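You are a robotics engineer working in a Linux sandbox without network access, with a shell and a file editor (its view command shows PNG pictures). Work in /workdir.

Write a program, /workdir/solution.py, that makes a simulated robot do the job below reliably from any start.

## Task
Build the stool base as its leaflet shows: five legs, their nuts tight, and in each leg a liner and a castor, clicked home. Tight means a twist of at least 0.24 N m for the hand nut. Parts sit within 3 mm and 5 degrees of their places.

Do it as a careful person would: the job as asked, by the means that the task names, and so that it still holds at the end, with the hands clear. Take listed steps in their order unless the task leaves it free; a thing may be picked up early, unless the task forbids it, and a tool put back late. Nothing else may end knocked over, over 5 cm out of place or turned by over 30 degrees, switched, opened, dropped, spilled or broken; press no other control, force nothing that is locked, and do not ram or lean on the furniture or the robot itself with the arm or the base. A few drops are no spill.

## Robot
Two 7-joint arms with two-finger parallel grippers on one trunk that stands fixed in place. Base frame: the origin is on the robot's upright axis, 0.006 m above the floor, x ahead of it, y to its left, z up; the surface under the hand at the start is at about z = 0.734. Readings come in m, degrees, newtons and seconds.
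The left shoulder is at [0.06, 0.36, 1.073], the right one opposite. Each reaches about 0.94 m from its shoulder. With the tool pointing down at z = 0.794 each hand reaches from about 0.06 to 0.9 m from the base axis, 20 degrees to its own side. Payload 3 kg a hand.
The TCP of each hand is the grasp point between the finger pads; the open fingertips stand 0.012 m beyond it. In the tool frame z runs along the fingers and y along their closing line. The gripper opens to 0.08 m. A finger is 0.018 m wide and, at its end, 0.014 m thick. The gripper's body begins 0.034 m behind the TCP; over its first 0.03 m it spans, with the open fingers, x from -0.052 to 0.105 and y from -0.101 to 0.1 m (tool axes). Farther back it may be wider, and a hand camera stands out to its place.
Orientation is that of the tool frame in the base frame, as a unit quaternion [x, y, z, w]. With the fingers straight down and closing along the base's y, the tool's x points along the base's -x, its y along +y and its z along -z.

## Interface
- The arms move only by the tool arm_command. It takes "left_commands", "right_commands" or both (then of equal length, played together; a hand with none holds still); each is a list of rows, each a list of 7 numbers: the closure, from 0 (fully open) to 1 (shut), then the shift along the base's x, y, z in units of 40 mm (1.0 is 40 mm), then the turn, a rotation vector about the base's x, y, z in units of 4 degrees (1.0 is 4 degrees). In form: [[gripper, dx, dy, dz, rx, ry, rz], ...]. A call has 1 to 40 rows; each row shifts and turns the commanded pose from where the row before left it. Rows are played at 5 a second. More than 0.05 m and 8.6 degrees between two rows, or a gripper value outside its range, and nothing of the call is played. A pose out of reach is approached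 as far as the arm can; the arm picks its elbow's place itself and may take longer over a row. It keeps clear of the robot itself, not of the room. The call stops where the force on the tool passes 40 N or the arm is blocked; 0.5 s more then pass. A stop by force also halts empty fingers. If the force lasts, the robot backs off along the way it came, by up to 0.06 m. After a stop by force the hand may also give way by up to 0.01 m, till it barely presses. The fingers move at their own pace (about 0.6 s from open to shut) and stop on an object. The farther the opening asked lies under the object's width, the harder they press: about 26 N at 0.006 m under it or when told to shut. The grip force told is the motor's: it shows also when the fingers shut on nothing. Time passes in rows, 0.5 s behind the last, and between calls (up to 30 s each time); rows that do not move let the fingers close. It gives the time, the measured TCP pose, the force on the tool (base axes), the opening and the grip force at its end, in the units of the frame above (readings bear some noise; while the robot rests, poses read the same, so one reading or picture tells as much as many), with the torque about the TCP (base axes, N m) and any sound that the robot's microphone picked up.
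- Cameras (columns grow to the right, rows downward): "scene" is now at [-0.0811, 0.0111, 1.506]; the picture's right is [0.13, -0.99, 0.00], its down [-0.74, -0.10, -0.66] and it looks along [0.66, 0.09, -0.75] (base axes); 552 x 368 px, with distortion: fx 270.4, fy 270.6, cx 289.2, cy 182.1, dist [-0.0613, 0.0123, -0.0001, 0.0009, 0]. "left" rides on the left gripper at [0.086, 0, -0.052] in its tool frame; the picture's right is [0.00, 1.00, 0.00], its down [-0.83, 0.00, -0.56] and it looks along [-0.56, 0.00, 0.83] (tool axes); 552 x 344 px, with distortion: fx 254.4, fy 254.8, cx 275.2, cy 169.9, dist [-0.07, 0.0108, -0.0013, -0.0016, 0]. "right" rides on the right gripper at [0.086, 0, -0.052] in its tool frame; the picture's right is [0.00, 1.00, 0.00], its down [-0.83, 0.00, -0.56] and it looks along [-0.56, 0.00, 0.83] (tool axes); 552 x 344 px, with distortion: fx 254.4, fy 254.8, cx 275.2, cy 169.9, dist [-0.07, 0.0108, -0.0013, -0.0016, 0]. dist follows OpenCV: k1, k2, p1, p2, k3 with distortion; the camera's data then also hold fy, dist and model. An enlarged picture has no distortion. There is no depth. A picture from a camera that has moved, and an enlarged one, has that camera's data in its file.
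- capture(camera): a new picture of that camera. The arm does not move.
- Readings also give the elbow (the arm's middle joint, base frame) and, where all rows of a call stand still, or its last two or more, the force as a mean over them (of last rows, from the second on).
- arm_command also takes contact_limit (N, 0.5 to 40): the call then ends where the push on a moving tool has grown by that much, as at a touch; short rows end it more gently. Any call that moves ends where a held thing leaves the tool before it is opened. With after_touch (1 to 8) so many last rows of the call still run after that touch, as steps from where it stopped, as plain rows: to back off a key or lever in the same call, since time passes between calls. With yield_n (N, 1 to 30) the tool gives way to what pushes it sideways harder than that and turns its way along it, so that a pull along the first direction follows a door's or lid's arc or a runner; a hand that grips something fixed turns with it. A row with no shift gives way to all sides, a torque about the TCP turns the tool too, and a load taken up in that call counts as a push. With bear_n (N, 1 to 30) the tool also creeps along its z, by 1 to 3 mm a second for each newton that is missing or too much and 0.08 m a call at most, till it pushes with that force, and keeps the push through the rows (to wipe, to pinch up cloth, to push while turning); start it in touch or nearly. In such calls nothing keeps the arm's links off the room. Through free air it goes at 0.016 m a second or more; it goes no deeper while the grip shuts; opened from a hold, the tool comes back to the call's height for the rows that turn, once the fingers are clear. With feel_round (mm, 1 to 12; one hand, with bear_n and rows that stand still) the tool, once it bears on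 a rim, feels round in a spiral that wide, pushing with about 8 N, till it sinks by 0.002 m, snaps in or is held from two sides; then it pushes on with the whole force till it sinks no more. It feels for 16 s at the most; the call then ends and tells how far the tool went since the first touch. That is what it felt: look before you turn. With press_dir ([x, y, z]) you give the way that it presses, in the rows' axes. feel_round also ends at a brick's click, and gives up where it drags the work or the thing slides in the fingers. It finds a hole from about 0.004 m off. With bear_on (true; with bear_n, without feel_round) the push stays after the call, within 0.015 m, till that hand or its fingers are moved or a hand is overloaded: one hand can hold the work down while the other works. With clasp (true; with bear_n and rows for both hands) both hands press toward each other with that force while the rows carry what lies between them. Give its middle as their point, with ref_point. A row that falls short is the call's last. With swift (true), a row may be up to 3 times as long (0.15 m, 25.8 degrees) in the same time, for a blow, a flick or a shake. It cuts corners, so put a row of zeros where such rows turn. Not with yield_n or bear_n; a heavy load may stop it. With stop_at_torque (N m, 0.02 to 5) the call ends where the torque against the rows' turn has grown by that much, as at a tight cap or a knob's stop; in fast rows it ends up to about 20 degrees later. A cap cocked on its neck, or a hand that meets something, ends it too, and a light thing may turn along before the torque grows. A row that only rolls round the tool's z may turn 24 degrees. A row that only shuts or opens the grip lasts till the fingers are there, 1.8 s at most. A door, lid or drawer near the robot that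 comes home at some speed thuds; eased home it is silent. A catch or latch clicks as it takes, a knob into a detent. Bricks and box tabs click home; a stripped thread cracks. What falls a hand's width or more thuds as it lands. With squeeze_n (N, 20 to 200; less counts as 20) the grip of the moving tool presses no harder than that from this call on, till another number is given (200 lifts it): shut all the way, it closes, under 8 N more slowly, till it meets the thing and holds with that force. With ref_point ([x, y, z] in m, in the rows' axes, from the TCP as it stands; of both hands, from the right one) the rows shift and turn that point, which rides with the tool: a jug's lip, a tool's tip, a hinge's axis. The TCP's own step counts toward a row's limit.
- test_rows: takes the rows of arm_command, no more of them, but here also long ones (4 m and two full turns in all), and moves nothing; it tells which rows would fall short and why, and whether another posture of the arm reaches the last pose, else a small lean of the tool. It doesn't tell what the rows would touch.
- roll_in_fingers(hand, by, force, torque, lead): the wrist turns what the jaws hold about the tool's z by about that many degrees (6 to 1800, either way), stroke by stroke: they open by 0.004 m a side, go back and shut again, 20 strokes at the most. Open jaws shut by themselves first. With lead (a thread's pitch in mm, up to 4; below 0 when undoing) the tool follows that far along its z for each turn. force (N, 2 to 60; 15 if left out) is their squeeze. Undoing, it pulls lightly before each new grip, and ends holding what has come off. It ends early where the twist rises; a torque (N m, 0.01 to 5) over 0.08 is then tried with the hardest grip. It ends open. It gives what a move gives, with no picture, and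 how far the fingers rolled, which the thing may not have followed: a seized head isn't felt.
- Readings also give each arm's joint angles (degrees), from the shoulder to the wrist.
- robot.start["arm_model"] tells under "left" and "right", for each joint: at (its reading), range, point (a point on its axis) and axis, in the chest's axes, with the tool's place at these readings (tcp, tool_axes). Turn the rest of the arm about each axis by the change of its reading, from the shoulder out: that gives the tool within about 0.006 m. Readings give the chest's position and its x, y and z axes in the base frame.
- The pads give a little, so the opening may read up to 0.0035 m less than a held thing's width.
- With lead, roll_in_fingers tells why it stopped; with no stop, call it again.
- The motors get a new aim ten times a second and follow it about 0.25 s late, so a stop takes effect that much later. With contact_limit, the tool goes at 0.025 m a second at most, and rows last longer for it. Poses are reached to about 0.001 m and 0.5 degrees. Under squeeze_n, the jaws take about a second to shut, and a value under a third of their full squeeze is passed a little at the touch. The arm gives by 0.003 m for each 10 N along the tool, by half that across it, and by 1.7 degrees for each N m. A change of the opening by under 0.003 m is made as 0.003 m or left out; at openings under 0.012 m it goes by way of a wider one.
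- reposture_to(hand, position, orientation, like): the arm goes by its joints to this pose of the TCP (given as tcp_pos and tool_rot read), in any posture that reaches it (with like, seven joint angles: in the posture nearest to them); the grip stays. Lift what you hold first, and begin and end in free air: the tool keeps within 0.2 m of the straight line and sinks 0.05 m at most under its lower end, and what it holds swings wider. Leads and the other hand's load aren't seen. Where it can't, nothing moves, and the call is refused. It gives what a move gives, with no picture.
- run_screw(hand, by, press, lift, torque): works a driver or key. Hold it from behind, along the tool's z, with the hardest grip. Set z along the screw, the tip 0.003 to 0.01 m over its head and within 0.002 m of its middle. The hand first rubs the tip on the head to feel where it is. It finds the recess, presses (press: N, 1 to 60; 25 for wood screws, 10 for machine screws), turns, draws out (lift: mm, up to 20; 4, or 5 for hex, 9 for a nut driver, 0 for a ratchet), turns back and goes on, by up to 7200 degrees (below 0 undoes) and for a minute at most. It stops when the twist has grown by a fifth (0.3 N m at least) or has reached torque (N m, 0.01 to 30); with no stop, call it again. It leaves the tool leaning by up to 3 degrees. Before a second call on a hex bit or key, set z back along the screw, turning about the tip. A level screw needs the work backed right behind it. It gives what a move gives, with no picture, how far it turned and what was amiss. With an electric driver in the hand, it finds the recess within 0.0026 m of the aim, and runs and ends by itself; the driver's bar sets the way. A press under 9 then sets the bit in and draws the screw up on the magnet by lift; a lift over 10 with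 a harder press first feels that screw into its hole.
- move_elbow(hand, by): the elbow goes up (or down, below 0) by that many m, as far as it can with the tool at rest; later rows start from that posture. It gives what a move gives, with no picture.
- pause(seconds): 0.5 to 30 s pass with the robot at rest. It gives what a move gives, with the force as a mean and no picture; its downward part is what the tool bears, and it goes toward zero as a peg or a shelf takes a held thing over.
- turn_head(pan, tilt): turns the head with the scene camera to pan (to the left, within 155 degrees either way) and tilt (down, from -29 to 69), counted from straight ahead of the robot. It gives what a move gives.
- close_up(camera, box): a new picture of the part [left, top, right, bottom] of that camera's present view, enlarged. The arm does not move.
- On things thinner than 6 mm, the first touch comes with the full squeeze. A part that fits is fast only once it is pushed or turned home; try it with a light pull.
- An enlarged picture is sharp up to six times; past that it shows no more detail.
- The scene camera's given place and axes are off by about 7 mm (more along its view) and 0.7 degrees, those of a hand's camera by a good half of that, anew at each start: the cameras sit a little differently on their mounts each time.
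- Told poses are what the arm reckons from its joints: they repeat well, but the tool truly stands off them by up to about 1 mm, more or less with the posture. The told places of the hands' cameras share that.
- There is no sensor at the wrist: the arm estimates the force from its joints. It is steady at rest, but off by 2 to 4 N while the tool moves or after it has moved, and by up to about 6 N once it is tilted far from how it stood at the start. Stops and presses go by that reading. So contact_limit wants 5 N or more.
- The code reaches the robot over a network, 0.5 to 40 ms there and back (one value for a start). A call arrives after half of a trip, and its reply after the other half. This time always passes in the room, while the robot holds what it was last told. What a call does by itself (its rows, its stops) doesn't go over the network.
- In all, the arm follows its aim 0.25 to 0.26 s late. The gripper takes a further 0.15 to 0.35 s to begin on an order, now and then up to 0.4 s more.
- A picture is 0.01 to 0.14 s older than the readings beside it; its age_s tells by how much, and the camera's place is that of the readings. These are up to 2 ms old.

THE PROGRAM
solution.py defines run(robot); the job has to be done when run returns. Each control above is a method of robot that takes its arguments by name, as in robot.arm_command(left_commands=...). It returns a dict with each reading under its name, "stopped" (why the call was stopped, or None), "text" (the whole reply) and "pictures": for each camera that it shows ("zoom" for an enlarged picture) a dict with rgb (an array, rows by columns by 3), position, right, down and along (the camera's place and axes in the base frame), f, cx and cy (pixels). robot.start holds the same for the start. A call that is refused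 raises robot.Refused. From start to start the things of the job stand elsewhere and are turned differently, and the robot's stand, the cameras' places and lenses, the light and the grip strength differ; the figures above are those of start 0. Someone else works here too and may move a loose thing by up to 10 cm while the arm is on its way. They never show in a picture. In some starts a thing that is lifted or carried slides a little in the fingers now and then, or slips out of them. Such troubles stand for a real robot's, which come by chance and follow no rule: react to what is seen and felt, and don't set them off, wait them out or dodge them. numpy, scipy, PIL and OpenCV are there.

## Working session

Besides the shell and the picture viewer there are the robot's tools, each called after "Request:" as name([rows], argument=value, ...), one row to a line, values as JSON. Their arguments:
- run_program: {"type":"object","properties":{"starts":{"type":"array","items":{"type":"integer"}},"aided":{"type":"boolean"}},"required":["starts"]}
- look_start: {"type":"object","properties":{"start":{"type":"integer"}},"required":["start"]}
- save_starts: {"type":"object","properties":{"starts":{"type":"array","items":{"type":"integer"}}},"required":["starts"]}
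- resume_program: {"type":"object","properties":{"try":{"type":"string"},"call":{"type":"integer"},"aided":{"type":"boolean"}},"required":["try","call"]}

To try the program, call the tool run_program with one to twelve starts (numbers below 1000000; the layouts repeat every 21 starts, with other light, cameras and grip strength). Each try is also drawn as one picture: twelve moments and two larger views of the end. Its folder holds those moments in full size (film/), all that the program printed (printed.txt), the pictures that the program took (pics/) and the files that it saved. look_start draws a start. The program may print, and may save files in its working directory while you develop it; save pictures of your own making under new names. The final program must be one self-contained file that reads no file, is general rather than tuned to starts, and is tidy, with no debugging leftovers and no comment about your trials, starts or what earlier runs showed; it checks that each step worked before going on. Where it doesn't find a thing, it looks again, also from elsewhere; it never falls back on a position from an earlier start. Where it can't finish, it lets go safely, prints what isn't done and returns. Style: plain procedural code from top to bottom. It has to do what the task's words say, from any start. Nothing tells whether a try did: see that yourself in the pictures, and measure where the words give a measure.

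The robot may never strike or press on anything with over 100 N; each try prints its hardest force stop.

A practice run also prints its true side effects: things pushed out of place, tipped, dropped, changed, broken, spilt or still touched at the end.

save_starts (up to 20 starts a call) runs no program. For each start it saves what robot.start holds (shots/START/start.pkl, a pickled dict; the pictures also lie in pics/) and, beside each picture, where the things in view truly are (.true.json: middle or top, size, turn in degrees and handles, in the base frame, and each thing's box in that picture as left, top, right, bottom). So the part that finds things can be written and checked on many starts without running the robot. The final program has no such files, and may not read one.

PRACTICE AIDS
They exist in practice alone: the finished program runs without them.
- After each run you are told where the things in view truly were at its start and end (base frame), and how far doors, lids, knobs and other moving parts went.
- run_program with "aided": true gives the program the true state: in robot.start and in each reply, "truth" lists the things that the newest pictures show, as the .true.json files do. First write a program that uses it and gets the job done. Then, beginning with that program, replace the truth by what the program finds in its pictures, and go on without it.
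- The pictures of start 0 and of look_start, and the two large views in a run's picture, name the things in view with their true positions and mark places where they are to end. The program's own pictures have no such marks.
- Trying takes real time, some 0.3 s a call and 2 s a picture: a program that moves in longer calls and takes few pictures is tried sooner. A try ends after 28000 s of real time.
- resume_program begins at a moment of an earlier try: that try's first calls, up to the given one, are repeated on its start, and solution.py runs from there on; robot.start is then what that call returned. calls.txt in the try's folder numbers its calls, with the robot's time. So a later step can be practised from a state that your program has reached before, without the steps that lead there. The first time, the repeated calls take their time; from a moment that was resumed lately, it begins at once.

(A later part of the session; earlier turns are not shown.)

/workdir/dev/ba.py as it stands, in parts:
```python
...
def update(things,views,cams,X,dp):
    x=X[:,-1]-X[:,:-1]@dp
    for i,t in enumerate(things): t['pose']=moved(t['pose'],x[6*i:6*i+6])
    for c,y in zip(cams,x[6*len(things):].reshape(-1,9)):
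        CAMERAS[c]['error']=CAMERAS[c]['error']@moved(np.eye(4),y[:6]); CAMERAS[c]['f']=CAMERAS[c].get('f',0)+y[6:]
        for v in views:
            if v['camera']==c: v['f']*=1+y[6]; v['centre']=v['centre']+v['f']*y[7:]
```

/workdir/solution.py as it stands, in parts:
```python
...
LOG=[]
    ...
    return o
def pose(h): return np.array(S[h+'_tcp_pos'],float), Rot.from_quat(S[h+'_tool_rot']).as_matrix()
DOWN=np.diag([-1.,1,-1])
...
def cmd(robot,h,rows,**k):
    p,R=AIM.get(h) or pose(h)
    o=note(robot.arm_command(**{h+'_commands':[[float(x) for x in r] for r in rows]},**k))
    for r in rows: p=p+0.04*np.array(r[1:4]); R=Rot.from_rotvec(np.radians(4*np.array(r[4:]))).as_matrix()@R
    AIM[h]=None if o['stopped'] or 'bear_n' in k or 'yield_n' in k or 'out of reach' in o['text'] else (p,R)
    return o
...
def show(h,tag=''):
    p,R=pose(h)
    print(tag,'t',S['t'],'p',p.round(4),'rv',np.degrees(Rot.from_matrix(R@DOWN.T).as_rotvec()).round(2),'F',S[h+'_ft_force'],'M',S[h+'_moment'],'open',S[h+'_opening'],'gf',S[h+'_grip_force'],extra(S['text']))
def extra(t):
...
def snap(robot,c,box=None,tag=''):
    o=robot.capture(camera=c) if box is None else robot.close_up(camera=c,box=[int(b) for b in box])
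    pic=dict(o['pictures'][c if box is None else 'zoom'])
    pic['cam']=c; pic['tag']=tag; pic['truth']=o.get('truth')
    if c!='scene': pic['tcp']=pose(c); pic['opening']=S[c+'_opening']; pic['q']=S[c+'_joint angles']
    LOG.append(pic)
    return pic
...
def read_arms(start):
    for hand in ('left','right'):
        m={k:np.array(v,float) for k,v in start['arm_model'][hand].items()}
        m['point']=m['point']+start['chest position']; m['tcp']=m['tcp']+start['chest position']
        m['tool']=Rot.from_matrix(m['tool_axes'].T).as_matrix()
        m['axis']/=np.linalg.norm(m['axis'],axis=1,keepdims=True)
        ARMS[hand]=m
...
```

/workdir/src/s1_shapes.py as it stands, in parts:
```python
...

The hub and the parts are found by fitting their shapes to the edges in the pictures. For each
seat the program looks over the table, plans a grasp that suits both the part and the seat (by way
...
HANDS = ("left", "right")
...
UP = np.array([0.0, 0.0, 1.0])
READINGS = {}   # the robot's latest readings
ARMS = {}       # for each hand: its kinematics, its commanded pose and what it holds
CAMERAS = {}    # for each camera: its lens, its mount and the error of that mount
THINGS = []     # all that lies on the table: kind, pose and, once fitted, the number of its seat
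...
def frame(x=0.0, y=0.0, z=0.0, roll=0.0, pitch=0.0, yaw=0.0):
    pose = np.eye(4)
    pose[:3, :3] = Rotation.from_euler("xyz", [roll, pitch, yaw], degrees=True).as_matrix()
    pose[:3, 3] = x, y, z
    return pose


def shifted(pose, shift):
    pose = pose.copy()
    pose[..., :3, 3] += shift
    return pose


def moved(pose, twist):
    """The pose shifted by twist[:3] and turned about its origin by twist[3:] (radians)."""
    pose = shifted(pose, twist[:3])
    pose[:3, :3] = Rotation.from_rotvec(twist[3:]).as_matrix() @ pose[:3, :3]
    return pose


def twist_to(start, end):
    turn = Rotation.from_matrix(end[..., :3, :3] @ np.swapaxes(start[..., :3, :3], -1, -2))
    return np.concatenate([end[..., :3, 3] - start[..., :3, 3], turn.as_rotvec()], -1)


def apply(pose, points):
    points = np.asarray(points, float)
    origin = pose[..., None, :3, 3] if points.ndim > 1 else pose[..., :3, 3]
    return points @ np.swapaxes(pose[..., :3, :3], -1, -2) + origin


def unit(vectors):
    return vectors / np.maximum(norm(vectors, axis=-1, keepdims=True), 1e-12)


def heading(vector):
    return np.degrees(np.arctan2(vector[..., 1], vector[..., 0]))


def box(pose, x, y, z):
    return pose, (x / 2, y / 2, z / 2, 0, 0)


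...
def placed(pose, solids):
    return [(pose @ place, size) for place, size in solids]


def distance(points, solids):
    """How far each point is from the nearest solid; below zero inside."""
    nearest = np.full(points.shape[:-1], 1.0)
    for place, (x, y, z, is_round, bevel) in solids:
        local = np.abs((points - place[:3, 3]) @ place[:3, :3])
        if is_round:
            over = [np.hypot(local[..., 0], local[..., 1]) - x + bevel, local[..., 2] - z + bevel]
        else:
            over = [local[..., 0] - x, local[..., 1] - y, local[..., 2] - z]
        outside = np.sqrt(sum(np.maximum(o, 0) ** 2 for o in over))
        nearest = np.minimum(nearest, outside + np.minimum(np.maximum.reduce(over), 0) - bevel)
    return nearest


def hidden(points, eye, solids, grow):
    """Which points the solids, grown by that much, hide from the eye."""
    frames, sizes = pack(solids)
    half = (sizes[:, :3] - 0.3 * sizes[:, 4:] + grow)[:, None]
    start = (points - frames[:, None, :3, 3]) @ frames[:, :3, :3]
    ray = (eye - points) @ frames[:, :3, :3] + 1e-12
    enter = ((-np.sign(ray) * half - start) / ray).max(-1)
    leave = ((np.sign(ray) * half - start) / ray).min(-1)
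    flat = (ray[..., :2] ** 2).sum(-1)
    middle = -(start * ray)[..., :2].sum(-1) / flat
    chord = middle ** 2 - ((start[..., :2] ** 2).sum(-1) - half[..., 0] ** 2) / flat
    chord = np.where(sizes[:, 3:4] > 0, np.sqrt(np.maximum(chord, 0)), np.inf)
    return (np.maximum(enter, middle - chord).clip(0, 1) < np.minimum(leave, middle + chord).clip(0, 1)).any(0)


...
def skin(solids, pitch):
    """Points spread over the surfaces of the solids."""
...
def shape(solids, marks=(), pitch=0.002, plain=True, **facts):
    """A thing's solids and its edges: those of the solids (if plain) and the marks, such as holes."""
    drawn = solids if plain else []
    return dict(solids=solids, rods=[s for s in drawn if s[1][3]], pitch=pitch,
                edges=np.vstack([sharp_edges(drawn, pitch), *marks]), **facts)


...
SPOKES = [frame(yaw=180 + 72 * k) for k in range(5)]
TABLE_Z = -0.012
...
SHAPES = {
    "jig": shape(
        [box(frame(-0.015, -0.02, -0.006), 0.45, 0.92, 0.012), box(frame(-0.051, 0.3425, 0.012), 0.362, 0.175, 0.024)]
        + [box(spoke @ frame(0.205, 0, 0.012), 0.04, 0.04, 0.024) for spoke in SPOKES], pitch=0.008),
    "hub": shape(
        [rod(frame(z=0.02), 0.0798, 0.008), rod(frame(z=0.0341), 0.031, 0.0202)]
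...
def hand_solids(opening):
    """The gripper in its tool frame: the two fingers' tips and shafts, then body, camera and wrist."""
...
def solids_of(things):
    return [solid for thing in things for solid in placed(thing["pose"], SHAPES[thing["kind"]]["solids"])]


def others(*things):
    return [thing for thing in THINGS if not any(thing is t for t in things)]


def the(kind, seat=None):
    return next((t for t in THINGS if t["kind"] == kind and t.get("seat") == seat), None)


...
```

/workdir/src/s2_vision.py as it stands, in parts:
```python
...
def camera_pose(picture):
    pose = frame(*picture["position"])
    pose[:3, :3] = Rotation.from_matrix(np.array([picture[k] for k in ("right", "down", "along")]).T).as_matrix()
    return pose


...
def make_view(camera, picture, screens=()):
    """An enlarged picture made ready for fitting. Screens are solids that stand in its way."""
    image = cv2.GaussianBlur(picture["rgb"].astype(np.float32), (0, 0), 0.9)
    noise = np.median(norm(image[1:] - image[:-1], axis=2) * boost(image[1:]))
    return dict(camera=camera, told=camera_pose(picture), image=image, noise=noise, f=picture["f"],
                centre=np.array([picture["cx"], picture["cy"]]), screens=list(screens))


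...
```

```bash
cd /workdir/src; python3 - <<'E'
s=open('s1_shapes.py').read()
a=s.index('def distance('); b=s.index('def hidden(')
s=s[:a]+'''def distance(points, solids, limit=0.03):
    """How far each point is from the nearest solid, up to the limit; below zero inside."""
    flat = points.reshape(-1, 3)
    nearest, low, high = np.full(len(flat), limit), flat.min(0), flat.max(0)
    for place, (x, y, z, is_round, bevel) in solids:
        span = np.abs(place[:3, :3]) @ (x, y, z) + limit
        if (place[:3, 3] + span < low).any() or (place[:3, 3] - span > high).any():
            continue
        near = np.flatnonzero(flat[:, 2] < place[2, 3] + span[2])
        local = np.abs((flat[near] - place[:3, 3]) @ place[:3, :3]).T
        if is_round:
            over = np.array([np.hypot(local[0], local[1]) - x, local[2] - z]) + bevel
        else:
            over = local - [[x], [y], [z]]
        nearest[near] = np.minimum(nearest[near], norm(over.clip(0), axis=0) + over.max(0).clip(None, 0) - bevel)
    return nearest.reshape(points.shape[:-1])


'''+s[b:]
s=s.replace('''def others(*things):''','''def obstacles(*spared):
    """The solids of the room (table, leaflets, side bench) and of all things but these."""
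    room = [box(frame(z=TABLE_Z - 0.1), 2, 3, 0.2), box(frame(0.42, 0, 0.1), 0.2, 3, 0.36),
            box(frame(0, -0.85, 0), 0.8, 0.6, 0.24)]
    return placed(the("jig")["pose"], room) + solids_of(others(*spared))


def others(*things):''')
open('s1_shapes.py','w').write(s)
E
cat > s4_arm.py <<'E'

# ---------------------------------------------------------------- the arms

class Setback(Exception):
    """A step did not work; the job goes on from a fresh look."""


def note(reply):
    READINGS.update(reply)
    return reply


def tool(hand):
    pose = frame(*READINGS[hand + "_tcp_pos"])
    pose[:3, :3] = Rotation.from_quat(READINGS[hand + "_tool_rot"]).as_matrix()
    return pose


def joints(hand):
    return np.array(READINGS[hand + "_joint angles"], float)


def opening(hand):
    return READINGS[hand + "_opening"]


def read_start(start):
    note(start)
    CAMERAS["scene"] = dict(lens=start["pictures"]["scene"], error=np.eye(4))
    for hand in HANDS:
        arm = ARMS[hand] = {key: np.array(value, float) for key, value in start["arm_model"][hand].items()}
        arm["point"] += start["chest position"]
        arm["rest"] = frame(*arm["tcp"] + start["chest position"])
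        arm["rest"][:3, :3] = Rotation.from_matrix(arm["tool_axes"].T).as_matrix()
        arm.update(aim=tool(hand), closure=0.0, load=None, parked=False)
        lens = start["pictures"][hand]
        CAMERAS[hand] = dict(lens=lens, error=np.eye(4), mount=inv(tool(hand)) @ camera_pose(lens))


def forward(hand, angles):
    """The tool's poses and the arm's Jacobians (a row for each joint) at these postures."""
    arm = ARMS[hand]
    poses, points, axes = np.tile(np.eye(4), (len(angles), 1, 1)), [], []
    for axis, point, turn in zip(unit(arm["axis"]), arm["point"], np.radians(angles - arm["at"]).T[..., None, None]):
        points.append(apply(poses, point))
        axes.append(poses[:, :3, :3] @ axis)
        skew = np.cross(np.eye(3), axis)
        poses[:, :3, :3] = poses[:, :3, :3] @ (np.eye(3) + np.sin(turn) * skew + (1 - np.cos(turn)) * (skew @ skew))
        poses[:, :3, 3] = points[-1] - poses[:, :3, :3] @ point
    poses, points, axes = poses @ arm["rest"], np.stack(points, 1), np.stack(axes, 1)
    return poses, np.concatenate([np.cross(axes, poses[:, None, :3, 3] - points), axes], 2)


def postures(hand, targets):
    """Elbow-up joint angles for tool poses, and how strained they are: infinitely, if out of reach."""
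    arm = ARMS[hand]
    low, high = np.array([[-120, -60, -80, 30, -140, -20, -999], [120, 95, 80, 158, 140, 140, 999]])
    angles = np.tile([0.0, 25, 0, 110, 0, 50, -45], (len(targets), 1))
    angles[:, 0] = heading(apply(targets, (0, 0, -0.2)) - arm["point"][0]) * arm["axis"][0, 2]
    poses, jacobians = forward(hand, angles)
    angles[:, 6] += np.degrees((twist_to(poses, targets) * jacobians[:, 6])[:, 3:].sum(1))
    weights, swivel = np.array([1, 1, 1, 0.25, 0.25, 0.25, 0.02]), np.tile(np.eye(7)[:, 2:3], (len(targets), 1, 1))
    for _ in range(25):
        poses, jacobians = forward(hand, angles)
        error = np.c_[twist_to(poses, targets), -np.radians(angles[:, 2])] * weights
        slopes = np.concatenate([jacobians, swivel], 2) * weights
        normal = slopes @ slopes.swapaxes(1, 2) + (1e-5 + 0.2 * (error ** 2).sum(1))[:, None, None] * np.eye(7)
        angles = (angles + np.degrees(np.linalg.solve(normal, slopes @ error[..., None])[..., 0])).clip(low, high)
    angles[:, 6] = (angles[:, 6] + 225) % 360 - 225
    beyond = np.c_[(55 - angles[:, 3]) / 15, (angles[:, 3] - 145) / 12, (20 - angles[:, 5]) / 25,
                   (np.abs(angles[:, 4]) - 50) / 70, (np.abs(angles[:, 6] + 45) - 135) / 20]
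    reached = (norm(error[:, :6], axis=1) < 0.0005) & (np.abs(angles[:, 6] + 45) < 159)
    return angles, np.where(reached, (beyond.clip(0) ** 2).sum(1), np.inf)


def upright(x=0.0, y=0.0, z=0.0, yaw=0.0):
    """The tool pointing down; at yaw 0 its camera is on the robot's side."""
    return frame(x, y, z, pitch=180, yaw=yaw)


def play(robot, hand, steps, **options):
    """Plays twists as rows and keeps track of the commanded pose."""
    arm = ARMS[hand]
    rows = [np.r_[arm["closure"], step[:3] / 0.04, np.degrees(step[3:]) / 4].tolist() for step in steps]
    reply = note(robot.arm_command(**{hand + "_commands": rows}, **options))
    for step in steps:
        arm["aim"] = moved(arm["aim"], step)
    if reply["stopped"] or "out of reach" in reply["text"]:
        arm["aim"] = tool(hand)
    return reply


def glide(robot, hand, target, stride=0.015, **options):
    """Goes straight to the pose. Tells whether it got there without being stopped."""
    twist = twist_to(ARMS[hand]["aim"], target)
    count = min(40, 1 + int(max(norm(twist[:3]) / stride, np.degrees(norm(twist[3:])) / 5)))
    return not play(robot, hand, [twist / count] * count, **options)["stopped"]


def trim(robot, hand, target):
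    """Takes out what the arm's friction has left of a move through free air."""
    for _ in range(4):
        error = twist_to(tool(hand), target)
        if norm(error[:3] * (1, 1, 0.5)) < 0.0003 or norm(error[:3]) > 0.005:
            break
        play(robot, hand, [error * (0.8, 0.8, 0.8, 0.5, 0.5, 0.5)])


def jaws(robot, hand, width, **options):
    ARMS[hand]["closure"] = float(np.clip(1 - width / 0.08, 0, 1))
    play(robot, hand, [np.zeros(6)], **options)


def swing(robot, hand, angles, splits=2):
    """Goes to the posture by the joints; a way that is refused is gone in halves."""
    pose = forward(hand, angles[None])[0][0]
    try:
        reply = note(robot.reposture_to(hand=hand, position=pose[:3, 3].tolist(), like=angles.tolist(),
                                        orientation=Rotation.from_matrix(pose[:3, :3]).as_quat().tolist()))
    except robot.Refused as refusal:
        if not splits:
            raise Setback(f"the {hand} arm has no way there ({refusal})")
        for stop in (joints(hand) + angles) / 2, angles:
            swing(robot, hand, stop, splits - 1)
        return
    ARMS[hand]["aim"] = tool(hand) if reply["stopped"] else pose
    if reply["stopped"]:
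        raise Setback(f"the {hand} arm was stopped on its way")


def travel(robot, hand, target):
    """Takes the hand and its load through free air to the pose, by way of raised postures where needed."""
    arm = ARMS[hand]
    (end,), (strain,) = postures(hand, target[None])
    if strain == np.inf:
        raise Setback(f"a pose is out of the {hand} arm's reach")
    start, route, widest = joints(hand), [end], -1
    points = skin(hand_solids(opening(hand)), 0.015)
    if arm["load"]:
        points = np.vstack([points, skin(placed(arm["hold"], SHAPES[arm["load"]["kind"]]["solids"]), 0.008)])
    routes = [route]
    for lift in np.outer((8, 16, 26), np.eye(7)[1]):
        routes += [[(start + end) / 2 - lift, end], [start - lift, end], [end - lift, end],
                   [start - lift, end - lift, end]]
    for stops in sorted(routes, key=len) if the("jig") else []:
        path = np.vstack([np.linspace(a, b, 30) for a, b in zip([start] + stops, stops)])
        poses = forward(hand, path)[0]
        gaps = distance(apply(poses, points), obstacles(arm["load"]), 0.04).min(1)
        gone = np.minimum(np.abs(path - start).max(1), np.abs(path - end).max(1))
        spare = (gaps - np.minimum(0.03, min(gaps[0], gaps[-1], 0.012) - 0.001 + 0.001 * gone)).min()
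        if spare > widest:
            route, widest = stops, spare
        if spare >= 0:
            break
    arm["parked"] = False
    for stop in route:
        swing(robot, hand, stop)


def park(robot, *hands):
    """Takes these arms out of the way and out of the head's sight."""
    for hand in hands:
        if not ARMS[hand]["parked"]:
            yaw = -42 if hand == "right" else 42
            travel(robot, hand, upright(0.35, np.copysign(0.62, yaw), 1.1, yaw))
            ARMS[hand]["parked"] = True


def take_turn(robot, hand):
    park(robot, *(other for other in HANDS if other != hand))


def look(robot, camera, point, radius):
    """An enlarged view of a ball of that radius."""
    lens = CAMERAS[camera]["lens"]
    told = camera_pose(lens) if camera == "scene" else tool(camera) @ CAMERAS[camera]["mount"]
    local = apply(inv(told @ CAMERAS[camera]["error"]), point)
    slant, size = local[:2] / local[2], np.array(lens["rgb"].shape[1::-1])
    middle = lens["f"] * slant * (1 + lens["dist"][0] * slant @ slant) + (lens["cx"], lens["cy"])
    half = size / 2 * np.clip(2 * radius * lens["f"] * norm(local) / local[2] ** 2 / size[1], 1 / 6, 1)
    middle = middle.clip(half, size - half)
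    reply = robot.close_up(camera=camera, box=np.rint(np.r_[middle - half, middle + half]).astype(int).tolist())
    screens = [] if camera == "scene" else placed(tool(camera), hand_solids(opening(camera))[:5])
    return make_view(camera, reply["pictures"]["zoom"], screens)

E
cd ../dev; cat > x1.py <<'E'
import pickle,time
np.set_printoptions(precision=2,suppress=True,linewidth=200)
def run(robot):
    read_start(robot.start); LOG=[]
    l=np.array(sorted(t['centre'] for t in robot.start['truth'] if t['name']=='socket liner'))
    J=frame(*l[0],yaw=heading(l[-1]-l[0]))@frame(0.2053,-0.3367,-0.0203)
    THINGS[:]=[dict(kind='hub',pose=J),dict(kind='jig',pose=J)]
    park(robot,'left'); h='right'; jaws(robot,h,0)
    for k,tilt,roll in((0,0,0),(1,0,0),(1,-45,180),(2,-45,180)):
        p=apply(J@SPOKES[k],(.205,0,.024)); az=heading(p-ARMS[h]['point'][0])
        T=frame(*p,pitch=tilt,yaw=az)@upright(yaw=roll); T=shifted(T,UP*(p[2]-apply(T,skin(hand_solids(0)[:2],.01))[:,2].min()))
        travel(robot,h,shifted(T,.06*UP)); glide(robot,h,shifted(T,.004*UP)); trim(robot,h,shifted(T,.004*UP))
        f0=np.array(READINGS[h+'_ft_force'])
        def rec(): LOG.append((k,tilt,T,ARMS[h]['aim'],tool(h),joints(h),np.r_[READINGS[h+'_ft_force'],READINGS[h+'_moment']],READINGS['t'],READINGS['stopped']))
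        rec()
        for i in range(14):
            play(robot,h,[np.r_[0,0,-.002 if i<4 else -.004,0,0,0]]); rec()
            if abs(READINGS[h+'_ft_force'][2]-f0[2])>24: break
        for j in range(i//2+1): play(robot,h,[np.r_[0,0,.006,0,0,0]]); rec()
        glide(robot,h,shifted(T,.08*UP))
    pickle.dump((LOG,ARMS),open('log.pkl','wb'))
    robot.turn_head(pan=150,tilt=-20); robot.capture(camera='scene')
E
cat > build.sh <<'E'
#!/bin/sh
cat /workdir/src/s[1-9]*.py "$@" > /workdir/solution.py; python3 -m py_compile /workdir/solution.py; wc -l /workdir/solution.py
E
chmod +x build.sh; ./build.sh x1.py
```

```text
737 /workdir/solution.py
```

Request:
run_program(starts=[1], aided=true)

```text
start 1: the program crashed; ended at 33 s after 33 calls; force stops 0; side effects: none; picture: runs/015_start1/film.png
truly, at the start (base frame, m): stool leg middle [0.479, -0.354, 0.771], turned -93.0 degrees; socket liner middle [0.517, 0.343, 0.779], turned -93.0 degrees; stool leg middle [0.553, -0.255, 0.771], turned -101.0 degrees; socket liner middle [0.593, 0.339, 0.779], turned -93.0 degrees; stool leg middle [0.619, -0.362, 0.771], turned -93.0 degrees; socket liner middle [0.669, 0.335, 0.779], turned -93.0 degrees; stool leg middle [0.711, -0.364, 0.771], turned -109.0 degrees; socket liner middle [0.745, 0.331, 0.779], turned -93.0 degrees; stool leg middle [0.881, -0.281, 0.771], turned 157.0 degrees; socket liner middle [0.82, 0.327, 0.779], turned -93.0 degrees; hand nut middle [0.514, 0.285, 0.792], turned -93.0 degrees; new castor middle [0.541, 0.192, 0.782], turned -138.0 degrees; hand nut middle [0.59, 0.28, 0.792], turned -93.0 degrees; new castor middle [0.609, 0.47, 0.774], turned 86.0 degrees; hand nut middle [0.666, 0.276, 0.792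], turned -93.0 degrees; new castor middle [0.686, 0.397, 0.801], turned -93.0 degrees
truly, at the end (base frame, m): stool leg middle [0.48, -0.354, 0.771], turned -93.0 degrees; socket liner middle [0.517, 0.343, 0.779], turned -93.0 degrees; stool leg middle [0.553, -0.255, 0.771], turned -101.0 degrees; socket liner middle [0.593, 0.339, 0.779], turned -93.0 degrees; stool leg middle [0.619, -0.362, 0.771], turned -93.0 degrees; socket liner middle [0.669, 0.335, 0.779], turned -93.0 degrees; stool leg middle [0.711, -0.364, 0.771], turned -109.0 degrees; socket liner middle [0.745, 0.331, 0.779], turned -93.0 degrees; stool leg middle [0.881, -0.281, 0.771], turned 157.0 degrees; socket liner middle [0.821, 0.327, 0.779], turned -93.0 degrees; hand nut middle [0.514, 0.285, 0.792], turned -93.0 degrees; new castor middle [0.541, 0.192, 0.782], turned -138.0 degrees; hand nut middle [0.59, 0.28, 0.792], turned -93.0 degrees; new castor middle [0.609, 0.47, 0.774], turned 87.0 degrees; hand nut middle [0.666, 0.276, 0.792], turned -93.0 degrees; new castor middle [0.687, 0.397, 0.801], turned -93.0 degrees
Traceback (most recent call last):
  File "solution.py", line 727, in run
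    travel(robot,h,shifted(T,.06*UP)); glide(robot,h,shifted(T,.004*UP)); trim(robot,h,shifted(T,.004*UP))
    ~~~~~~^^^^^^^^^^^^^^^^^^^^^^^^^^^
  File "solution.py", line 666, in travel
    raise Setback(f"a pose is out of the {hand} arm's reach")
<run_path>.Setback: a pose is out of the right arm's reach
```

```bash
cd /workdir && ls . src dev runs && cat src/s1_shapes.py src/s2_vision.py
```

```text
.:
__pycache__
dev
mont.py
pics
runs
shots
solution.py
src
start0

dev:
ba.py
build.sh
c1.py
calib.pkl
e1.py
e2.py
e3.py
e4.py
e5.py
e6.py
e7.py
hubs.pkl
kin.py
kinlib.py
lay.py
lib0.py
lib1.py
m1.py
m2.py
m3.py
m4.py
parts.pkl
show.py
t0.py
t1.py
t2.py
t3.py
t4.py
t5.py
t6.py
t6p.py
t7.py
t7p.py
t8.py
t9.py
vis.py
x1.py

runs:
002_start1
004_start0
005_start0
006_start0
007_start0
008_start0
009_start0
010_start0
011_start0
012_start2
012_start3
012_start5
012_start7
013_start21
013_start22
013_start25
013_start27
013_start29
013_start30
013_start31
013_start32
013_start33
013_start34
013_start35
013_start36
014_start37
014_start38
014_start39
014_start40
014_start41
015_start1

src:
s1_shapes.py
s2_vision.py
s3_search.py
s4_arm.py
"""Builds the stool base: five legs, then five hand nuts, five liners and five castors.

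The hub and the parts are found by fitting their shapes to the edges in the pictures. For each
seat the program looks over the table, plans a grasp that suits both the part and the seat (by way
of a free spot where no single grasp does), measures the part in the hand, and feels it home.

Poses are 4 x 4 matrices in the base frame, lengths are in m and angles in degrees.
"""
from functools import lru_cache
from itertools import product

import cv2
import numpy as np
from numpy.linalg import inv, norm
from scipy.spatial.transform import Rotation

HANDS = ("left", "right")
STEPS = ("leg", "nut", "liner", "castor")
UP = np.array([0.0, 0.0, 1.0])

READINGS = {}   # the robot's latest readings
ARMS = {}       # for each hand: its kinematics, its commanded pose and what it holds
CAMERAS = {}    # for each camera: its lens, its mount and the error of that mount
THINGS = []     # all that lies on the table: kind, pose and, once fitted, the number of its seat


# ---------------------------------------------------------------- geometry

def frame(x=0.0, y=0.0, z=0.0, roll=0.0, pitch=0.0, yaw=0.0):
    pose = np.eye(4)
    pose[:3, :3] = Rotation.from_euler("xyz", [roll, pitch, yaw], degrees=True).as_matrix()
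    pose[:3, 3] = x, y, z
    return pose


def shifted(pose, shift):
    pose = pose.copy()
    pose[..., :3, 3] += shift
    return pose


def moved(pose, twist):
    """The pose shifted by twist[:3] and turned about its origin by twist[3:] (radians)."""
    pose = shifted(pose, twist[:3])
    pose[:3, :3] = Rotation.from_rotvec(twist[3:]).as_matrix() @ pose[:3, :3]
    return pose


def twist_to(start, end):
    turn = Rotation.from_matrix(end[..., :3, :3] @ np.swapaxes(start[..., :3, :3], -1, -2))
    return np.concatenate([end[..., :3, 3] - start[..., :3, 3], turn.as_rotvec()], -1)


def apply(pose, points):
    points = np.asarray(points, float)
    origin = pose[..., None, :3, 3] if points.ndim > 1 else pose[..., :3, 3]
    return points @ np.swapaxes(pose[..., :3, :3], -1, -2) + origin


def unit(vectors):
    return vectors / np.maximum(norm(vectors, axis=-1, keepdims=True), 1e-12)


def heading(vector):
    return np.degrees(np.arctan2(vector[..., 1], vector[..., 0]))


def box(pose, x, y, z):
    return pose, (x / 2, y / 2, z / 2, 0, 0)


def rod(pose, radius, length, bevel=0.0):
    return pose, (radius, radius, length / 2, 1, bevel)


def pack(solids):
    """Boxes and rods as two arrays: frames, and rows of (half sizes, is round, bevel)."""
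    return np.array([s[0] for s in solids]).reshape(-1, 4, 4), np.array([s[1] for s in solids]).reshape(-1, 5)


def placed(pose, solids):
    return [(pose @ place, size) for place, size in solids]


def distance(points, solids, limit=0.03):
    """How far each point is from the nearest solid, up to the limit; below zero inside."""
    flat = points.reshape(-1, 3)
    nearest, low, high = np.full(len(flat), limit), flat.min(0), flat.max(0)
    for place, (x, y, z, is_round, bevel) in solids:
        span = np.abs(place[:3, :3]) @ (x, y, z) + limit
        if (place[:3, 3] + span < low).any() or (place[:3, 3] - span > high).any():
            continue
        near = np.flatnonzero(flat[:, 2] < place[2, 3] + span[2])
        local = np.abs((flat[near] - place[:3, 3]) @ place[:3, :3]).T
        if is_round:
            over = np.array([np.hypot(local[0], local[1]) - x, local[2] - z]) + bevel
        else:
            over = local - [[x], [y], [z]]
        nearest[near] = np.minimum(nearest[near], norm(over.clip(0), axis=0) + over.max(0).clip(None, 0) - bevel)
    return nearest.reshape(points.shape[:-1])


def hidden(points, eye, solids, grow):
    """Which points the solids, grown by that much, hide from the eye."""
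    frames, sizes = pack(solids)
    half = (sizes[:, :3] - 0.3 * sizes[:, 4:] + grow)[:, None]
    start = (points - frames[:, None, :3, 3]) @ frames[:, :3, :3]
    ray = (eye - points) @ frames[:, :3, :3] + 1e-12
    enter = ((-np.sign(ray) * half - start) / ray).max(-1)
    leave = ((np.sign(ray) * half - start) / ray).min(-1)
    flat = (ray[..., :2] ** 2).sum(-1)
    middle = -(start * ray)[..., :2].sum(-1) / flat
    chord = middle ** 2 - ((start[..., :2] ** 2).sum(-1) - half[..., 0] ** 2) / flat
    chord = np.where(sizes[:, 3:4] > 0, np.sqrt(np.maximum(chord, 0)), np.inf)
    return (np.maximum(enter, middle - chord).clip(0, 1) < np.minimum(leave, middle + chord).clip(0, 1)).any(0)


def circle(pose, radius, pitch=0.002):
    """Points and tangents along a circle."""
    angle = np.linspace(0, 2 * np.pi, max(12, int(2 * np.pi * radius / pitch)), endpoint=False)
    radial = np.c_[np.cos(angle), np.sin(angle), 0 * angle]
    return np.c_[apply(pose, radius * radial), np.cross(UP, radial) @ pose[:3, :3].T]


def line(a, b, pitch=0.002):
    """Points and tangents along a straight edge."""
    count = max(1, int(norm(b - a) / pitch))
    return np.c_[a + (b - a) * (np.arange(count)[:, None] + 0.5) / count, np.tile(unit(b - a), (count, 1))]


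def sharp_edges(solids, pitch):
    edges = [np.zeros((0, 6))]
    for place, (x, y, z, is_round, bevel) in solids:
        if not is_round:
            corners = apply(place, list(product((-x, x), (-y, y), (-z, z))))
            edges += [line(corners[i], corners[i | b], pitch) for i in range(8) for b in (1, 2, 4) if not i & b]
        elif not bevel:
            edges += [circle(place @ frame(z=end), x, pitch) for end in (-z, z)]
    return np.vstack(edges)


def skin(solids, pitch):
    """Points spread over the surfaces of the solids."""
    points = []
    for place, (x, y, z, is_round, _) in solids:
        grid = np.array(list(product(*(np.linspace(-1, 1, int(2 * h / pitch) + 2 + is_round) for h in (x, y, z)))))
        grid = grid[np.abs(grid).max(1) == 1]
        if is_round:
            grid[:, :2] = unit(grid[:, :2]) * np.abs(grid[:, :2]).max(1, keepdims=True)
        points.append(apply(place, grid * (x, y, z)))
    return np.vstack(points)


# ---------------------------------------------------------------- the kit

def shape(solids, marks=(), pitch=0.002, plain=True, **facts):
    """A thing's solids and its edges: those of the solids (if plain) and the marks, such as holes."""
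    drawn = solids if plain else []
    return dict(solids=solids, rods=[s for s in drawn if s[1][3]], pitch=pitch,
                edges=np.vstack([sharp_edges(drawn, pitch), *marks]), **facts)


def leg_edges():
    """The top's edges only: the sides mirror the board and hardly show."""
    corners = np.array([(64, 15.3, 9), (-98, 15.3, 9), (-98, -15.3, 9), (64, -15.3, 9)]) / 1000
    return [line(a, b, pitch) for a, b, pitch in zip(corners, corners[1:], (0.003, 0.0015, 0.003))] + [
        circle(frame(0.08, 0, 0.012), 0.0179, 0.0015), circle(frame(0.08, 0, 0.012), 0.0087, 0.001),
        circle(frame(-0.08, 0, 0.009), 0.0049, 0.001)]


def nut_edges():
    rim = [apply(frame(yaw=22.5 * i), (0.0139 if i % 2 else 0.0161, 0, 0)) for i in range(17)]
    edges = [line(corner - 0.0085 * UP, corner + 0.0085 * UP, 0.005) for corner in rim[:16:2]]
    for z in (-0.0085, 0.0085):
        edges += [line(a + z * UP, b + z * UP) for a, b in zip(rim, rim[1:])] + [circle(frame(z=z), 0.0041, 0.001)]
    return edges


def pad_edges():
    """Where the dark pads of the open fingers end, in the tool frame."""
    ends = np.array([[(9, 49.2, -3), (9, 49.2, 8)], [(9, 40, 9.8), (9, 48, 9.8)], [(7, 49.2, -4.5), (-7, 49.2, -4.5)]])
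    return [line(*(pair * (0.001, side, 0.001)), 0.0001) for pair in ends for side in (-0.001, 0.001)]


# The jig's and the hub's origins lie on the hub's axis in the board's top, x away from the robot.
SPOKES = [frame(yaw=180 + 72 * k) for k in range(5)]
TABLE_Z = -0.012

# For the parts: the nose is the point that enters first, and it is home so deep below the seat's mouth.
SHAPES = {
    "jig": shape(
        [box(frame(-0.015, -0.02, -0.006), 0.45, 0.92, 0.012), box(frame(-0.051, 0.3425, 0.012), 0.362, 0.175, 0.024)]
        + [box(spoke @ frame(0.205, 0, 0.012), 0.04, 0.04, 0.024) for spoke in SPOKES], pitch=0.008),
    "hub": shape(
        [rod(frame(z=0.02), 0.0798, 0.008), rod(frame(z=0.0341), 0.031, 0.0202)]
        + [rod(spoke @ frame(0.055, 0, 0.042), 0.004, 0.036, 0.001) for spoke in SPOKES],
        [circle(frame(z=0.0442), 0.0246)], radius=0.085, grain=0.003),
    "pads": shape([], pad_edges(), radius=0.06),
    "leg": shape(
        [box(frame(-0.0155, 0, -0.0015), 0.166, 0.032, 0.021), rod(frame(0.08), 0.0183, 0.024)], leg_edges(),
        plain=False, radius=0.1, grain=0.0025, nose=(-0.08, 0, -0.012), depth=0.036),
    "nut": shape(
        [rod(frame(), 0.0139, 0.017)], nut_edges(), plain=False,
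        radius=0.018, grain=0.0016, nose=(0, 0, -0.0085), depth=0.0065),
    "liner": shape(
        [rod(frame(), 0.013, 0.008), rod(frame(z=-0.012), 0.008, 0.016)],
        [circle(frame(z=z), 0.0056, 0.001) for z in (0.004, -0.02)],
        pitch=0.001, radius=0.021, grain=0.0016, nose=(0, 0, -0.02), depth=0.016),
    "castor": shape(
        [rod(frame(y=y, roll=90), 0.025, 0.013, 0.0028) for y in (-0.0157, 0.0157)]
        + [rod(frame(roll=90), 0.0214, 0.0154), rod(frame(-0.013, 0, -0.0155), 0.0092, 0.031),
           rod(frame(-0.013, 0, -0.0414), 0.0052, 0.0208, 0.001)],
        [circle(frame(y=y, roll=90), 0.0159) for y in (-0.0224, 0.0224)],
        radius=0.055, grain=0.002, nose=(-0.013, 0, -0.0518), depth=0.0208),
}


def hand_solids(opening):
    """The gripper in its tool frame: the two fingers' tips and shafts, then body, camera and wrist."""
    sides = (-1, 1)
    return ([box(frame(0, s * (opening / 2 + 0.007), 0.002), 0.018, 0.014, 0.02) for s in sides]
            + [box(frame(0, s * (opening / 2 + 0.0135), -0.019, roll=s * 25), 0.02, 0.014, 0.032) for s in sides]
            + [box(frame(z=-0.044), 0.044, 0.202, 0.02), box(frame(z=-0.08), 0.064, 0.202, 0.052),
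               box(frame(-0.0415, 0, -0.063), 0.023, 0.034, 0.038),
               box(frame(0.093, 0, -0.065, pitch=-34), 0.025, 0.042, 0.027),
               box(frame(0.058, 0, -0.085, pitch=-15), 0.06, 0.03, 0.02),
               rod(frame(z=-0.18), 0.046, 0.15), rod(frame(z=-0.13), 0.08, 0.04)])


def solids_of(things):
    return [solid for thing in things for solid in placed(thing["pose"], SHAPES[thing["kind"]]["solids"])]


def obstacles(*spared):
    """The solids of the room (table, leaflets, side bench) and of all things but these."""
    room = [box(frame(z=TABLE_Z - 0.1), 2, 3, 0.2), box(frame(0.42, 0, 0.1), 0.2, 3, 0.36),
            box(frame(0, -0.85, 0), 0.8, 0.6, 0.24)]
    return placed(the("jig")["pose"], room) + solids_of(others(*spared))


def others(*things):
    return [thing for thing in THINGS if not any(thing is t for t in things)]


def the(kind, seat=None):
    return next((t for t in THINGS if t["kind"] == kind and t.get("seat") == seat), None)


def loose(*kinds):
    return [t for t in THINGS if t["kind"] in kinds and t.get("seat") is None]


def spot(thing):
    return thing["pose"][:3, 3]


# ---------------------------------------------------------------- pictures and edges

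def camera_pose(picture):
    pose = frame(*picture["position"])
    pose[:3, :3] = Rotation.from_matrix(np.array([picture[k] for k in ("right", "down", "along")]).T).as_matrix()
    return pose


def boost(colours):
    """The gain that makes an edge in the shade count about as much as one in the light."""
    return 8 / np.sqrt(np.maximum(colours.mean(-1), 0) + 8)


def make_view(camera, picture, screens=()):
    """An enlarged picture made ready for fitting. Screens are solids that stand in its way."""
    image = cv2.GaussianBlur(picture["rgb"].astype(np.float32), (0, 0), 0.9)
    noise = np.median(norm(image[1:] - image[:-1], axis=2) * boost(image[1:]))
    return dict(camera=camera, told=camera_pose(picture), image=image, noise=noise, f=picture["f"],
                centre=np.array([picture["cx"], picture["cy"]]), screens=list(screens))


def eye_of(view):
    return view["told"] @ CAMERAS[view["camera"]]["error"]


def project(view, points):
    local = apply(inv(eye_of(view)), points)
    return view["f"] * local[..., :2] / np.maximum(local[..., 2:], 1e-3) + view["centre"]


def rays(view, pixels):
    return unit(np.c_[(pixels - view["centre"]) / view["f"], np.ones(len(pixels))]) @ eye_of(view)[:3, :3].T


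def on_level(view, pixels, z):
    eye, ray = eye_of(view)[:3, 3], rays(view, pixels)
    return eye + ray * (z - eye[2]) / np.minimum(ray[:, 2:], -1e-3)


def in_picture(view, pixels, margin=4):
    return ((pixels > margin) & (pixels < np.array(view["image"].shape[1::-1]) - 1 - margin)).all(-1)


def outline(kind, eye):
    """Points and tangents of the edges that a thing shows to an eye, both in its own frame."""
    model = SHAPES[kind]
    edges = [model["edges"]]
    for place, (radius, _, half, _, bevel) in model["rods"]:
        middle, axis = place[:3, 3], place[:3, 2] * (half - bevel)
        side = unit(np.cross(axis, eye - middle)) * radius
        for sign in (-1, 1):
            edges.append(line(middle + sign * side - axis, middle + sign * side + axis, model["pitch"]))
            if bevel:
                rim = circle(shifted(place, sign * axis), radius - bevel, model["pitch"])
                out = unit(np.cross(rim[:, 3:], eye - rim[:, :3]))
                out *= np.sign((out * (rim[:, :3] - middle - sign * axis)).sum(1, keepdims=True))
                rim[:, :3] += bevel * out
                edges.append(rim[sign * out @ place[:3, 2] > -0.02])
    edges = np.vstack(edges)
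    return edges[~hidden(edges[:, :3], eye, model["solids"], -0.0001)]


def visible_edges(view, thing, screens):
    pose, eye = thing["pose"], eye_of(view)[:3, 3]
    edges = outline(thing["kind"], apply(inv(pose), eye))
    points, tangents = apply(pose, edges[:, :3]), edges[:, 3:] @ pose[:3, :3].T
    keep = in_picture(view, project(view, points)) & (np.abs((tangents * unit(points - eye)).sum(1)) < 0.95)
    keep[keep] = ~hidden(points[keep], eye, screens, 0.001)
    return points[keep], tangents[keep]


def match_edges(view, points, tangents, reach):
    """Looks for each model edge within reach across it. Gives directions, gaps along them and weights."""
    eye = eye_of(view)[:3, 3]
    pixels = project(view, points)
    along = unit(project(view, points + 1e-4 * tangents) - pixels)
    across = along[:, ::-1] * (-1, 1)
    normals = unit(np.cross(points - eye, tangents))
    gain = ((project(view, points + 1e-4 * normals) - pixels) * across).sum(1) / 1e-4
    span = max(2.0, np.ceil(reach * np.median(np.abs(gain))))
    offsets = np.arange(-span - 1, span + 1.1, 0.5)
    grid = pixels[:, None] + across[:, None] * offsets[:, None]
    strips = [cv2.remap(view["image"], (grid + slide * along[:, None]).astype(np.float32), None, cv2.INTER_CUBIC,
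                        borderMode=cv2.BORDER_REPLICATE) for slide in (-2, 0, 2)]
    profile = sum(strips) / 3
    slope = norm(profile[:, 2:] - profile[:, :-2], axis=2)
    before, here, after = slope[:, :-2], slope[:, 1:-1], slope[:, 2:]
    skew = norm(strips[2] - strips[0], axis=2)[:, 2:-2] / (4 * here + 1e-3)
    strength = np.maximum(here * boost(profile[:, 2:-2]) - 1.5 * view["noise"], 0)
    strength = strength / (strength + 2) * (here >= before) * (here >= after) / (1 + (skew / (0.15 + 60 * reach)) ** 4)
    best = np.arange(len(points)), (strength * np.exp(-(offsets[2:-2] / span) ** 2)).argmax(1)
    peak = 0.25 * (before - after)[best] / np.minimum((before - 2 * here + after)[best], -1e-6)
    return normals, (offsets[2:-2][best[1]] + peak.clip(-0.5, 0.5)) / gain, strength[best], 1 / np.abs(gain)


def screens_for(view, thing, things):
    """The solids that may hide some of the thing in this view."""
    solids = solids_of([t for t in things if t is not thing])
    frames, sizes = pack(solids)
    sight = unit(spot(thing) - eye_of(view)[:3, 3])
    off = norm(np.cross(frames[:, :3, 3] - spot(thing), sight), axis=1) - norm(sizes[:, :3], axis=1)
    return view["screens"] + [s for s, o in zip(solids, off) if o < SHAPES[thing["kind"]].get("radius", 1)]


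def fit(things, views, slack, around, reaches=(0.004, 0.003, 0.002, 0.001, 0.001), axes=np.eye(3), calibrate=()):
    """Moves the things till their edges lie on those in the views; the things around may hide them.

    Slack is how far each may be off at first: shifts and turns, along and about the axes. The mounts
    of the cameras in calibrate are fitted too. Each thing gets a score, the share of its edges found,
    and the number of edge points seen.
    """
    first = [thing["pose"] for thing in things]
    size = 6 * (len(things) + len(calibrate))
    prior = np.diag(np.tile([0.005] * 3 + [0.01] * 3, size // 6) ** -2.0)
    for i, off in enumerate(np.broadcast_to(slack, (len(things), 6))):
        scale = np.kron(np.eye(2), axes) / np.r_[off[:3], np.radians(off[3:])]
        prior[6 * i:6 * i + 6, 6 * i:6 * i + 6] = scale @ scale.T
    screens = [[screens_for(view, thing, around) for view in views] for thing in things]
    for reach in reaches:
        rows = [np.zeros((0, size + 4))]
        for (i, thing), (j, view) in product(enumerate(things), enumerate(views)):
            points, tangents = visible_edges(view, thing, screens[i][j])
            if len(points) < 8 or thing.get("only_in", view) is not view:
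                continue
            normals, gaps, strength, pixel = match_edges(view, points, tangents, reach)
            slopes = np.zeros((len(points), size // 6, 6))
            slopes[:, i] = np.c_[normals, np.cross(points - spot(thing), normals)]
            if view["camera"] in calibrate:
                eye = eye_of(view)
                slopes[:, len(things) + calibrate.index(view["camera"])] = -np.c_[
                    normals @ eye[:3, :3], np.cross(points - eye[:3, 3], normals) @ eye[:3, :3]]
            blur = np.hypot(0.4 * pixel, 0.0002)
            rows.append(np.c_[slopes.reshape(-1, size), gaps, strength, blur, np.full(len(points), i)])
        rows = np.vstack(rows)
        slopes, (gaps, strength, blur, owner) = rows[:, :size], rows[:, size:].T
        drift = np.concatenate([twist_to(a, thing["pose"]) for a, thing in zip(first, things)]
                               + [twist_to(np.eye(4), CAMERAS[camera]["error"]) for camera in calibrate])
        step = np.zeros(size)
        for _ in range(6):
            weight = strength / (2 * blur) ** 2 / (1 + ((gaps - slopes @ step) / np.maximum(reach / 4, blur)) ** 2)
            step = np.linalg.solve((slopes.T * weight) @ slopes + prior, slopes.T @ (weight * gaps) - prior @ drift)
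        found = strength * np.exp(-((gaps - slopes @ step) / (2.2 * blur)) ** 2)
        for i, (thing, twist) in enumerate(zip(things, step.reshape(-1, 6))):
            seen = np.sum(owner == i)
            thing.update(pose=moved(thing["pose"], twist), seen=seen, score=found[owner == i].sum() / (seen + 5))
        for camera, twist in zip(calibrate, step.reshape(-1, 6)[len(things):]):
            CAMERAS[camera]["error"] = CAMERAS[camera]["error"] @ moved(np.eye(4), twist)
```

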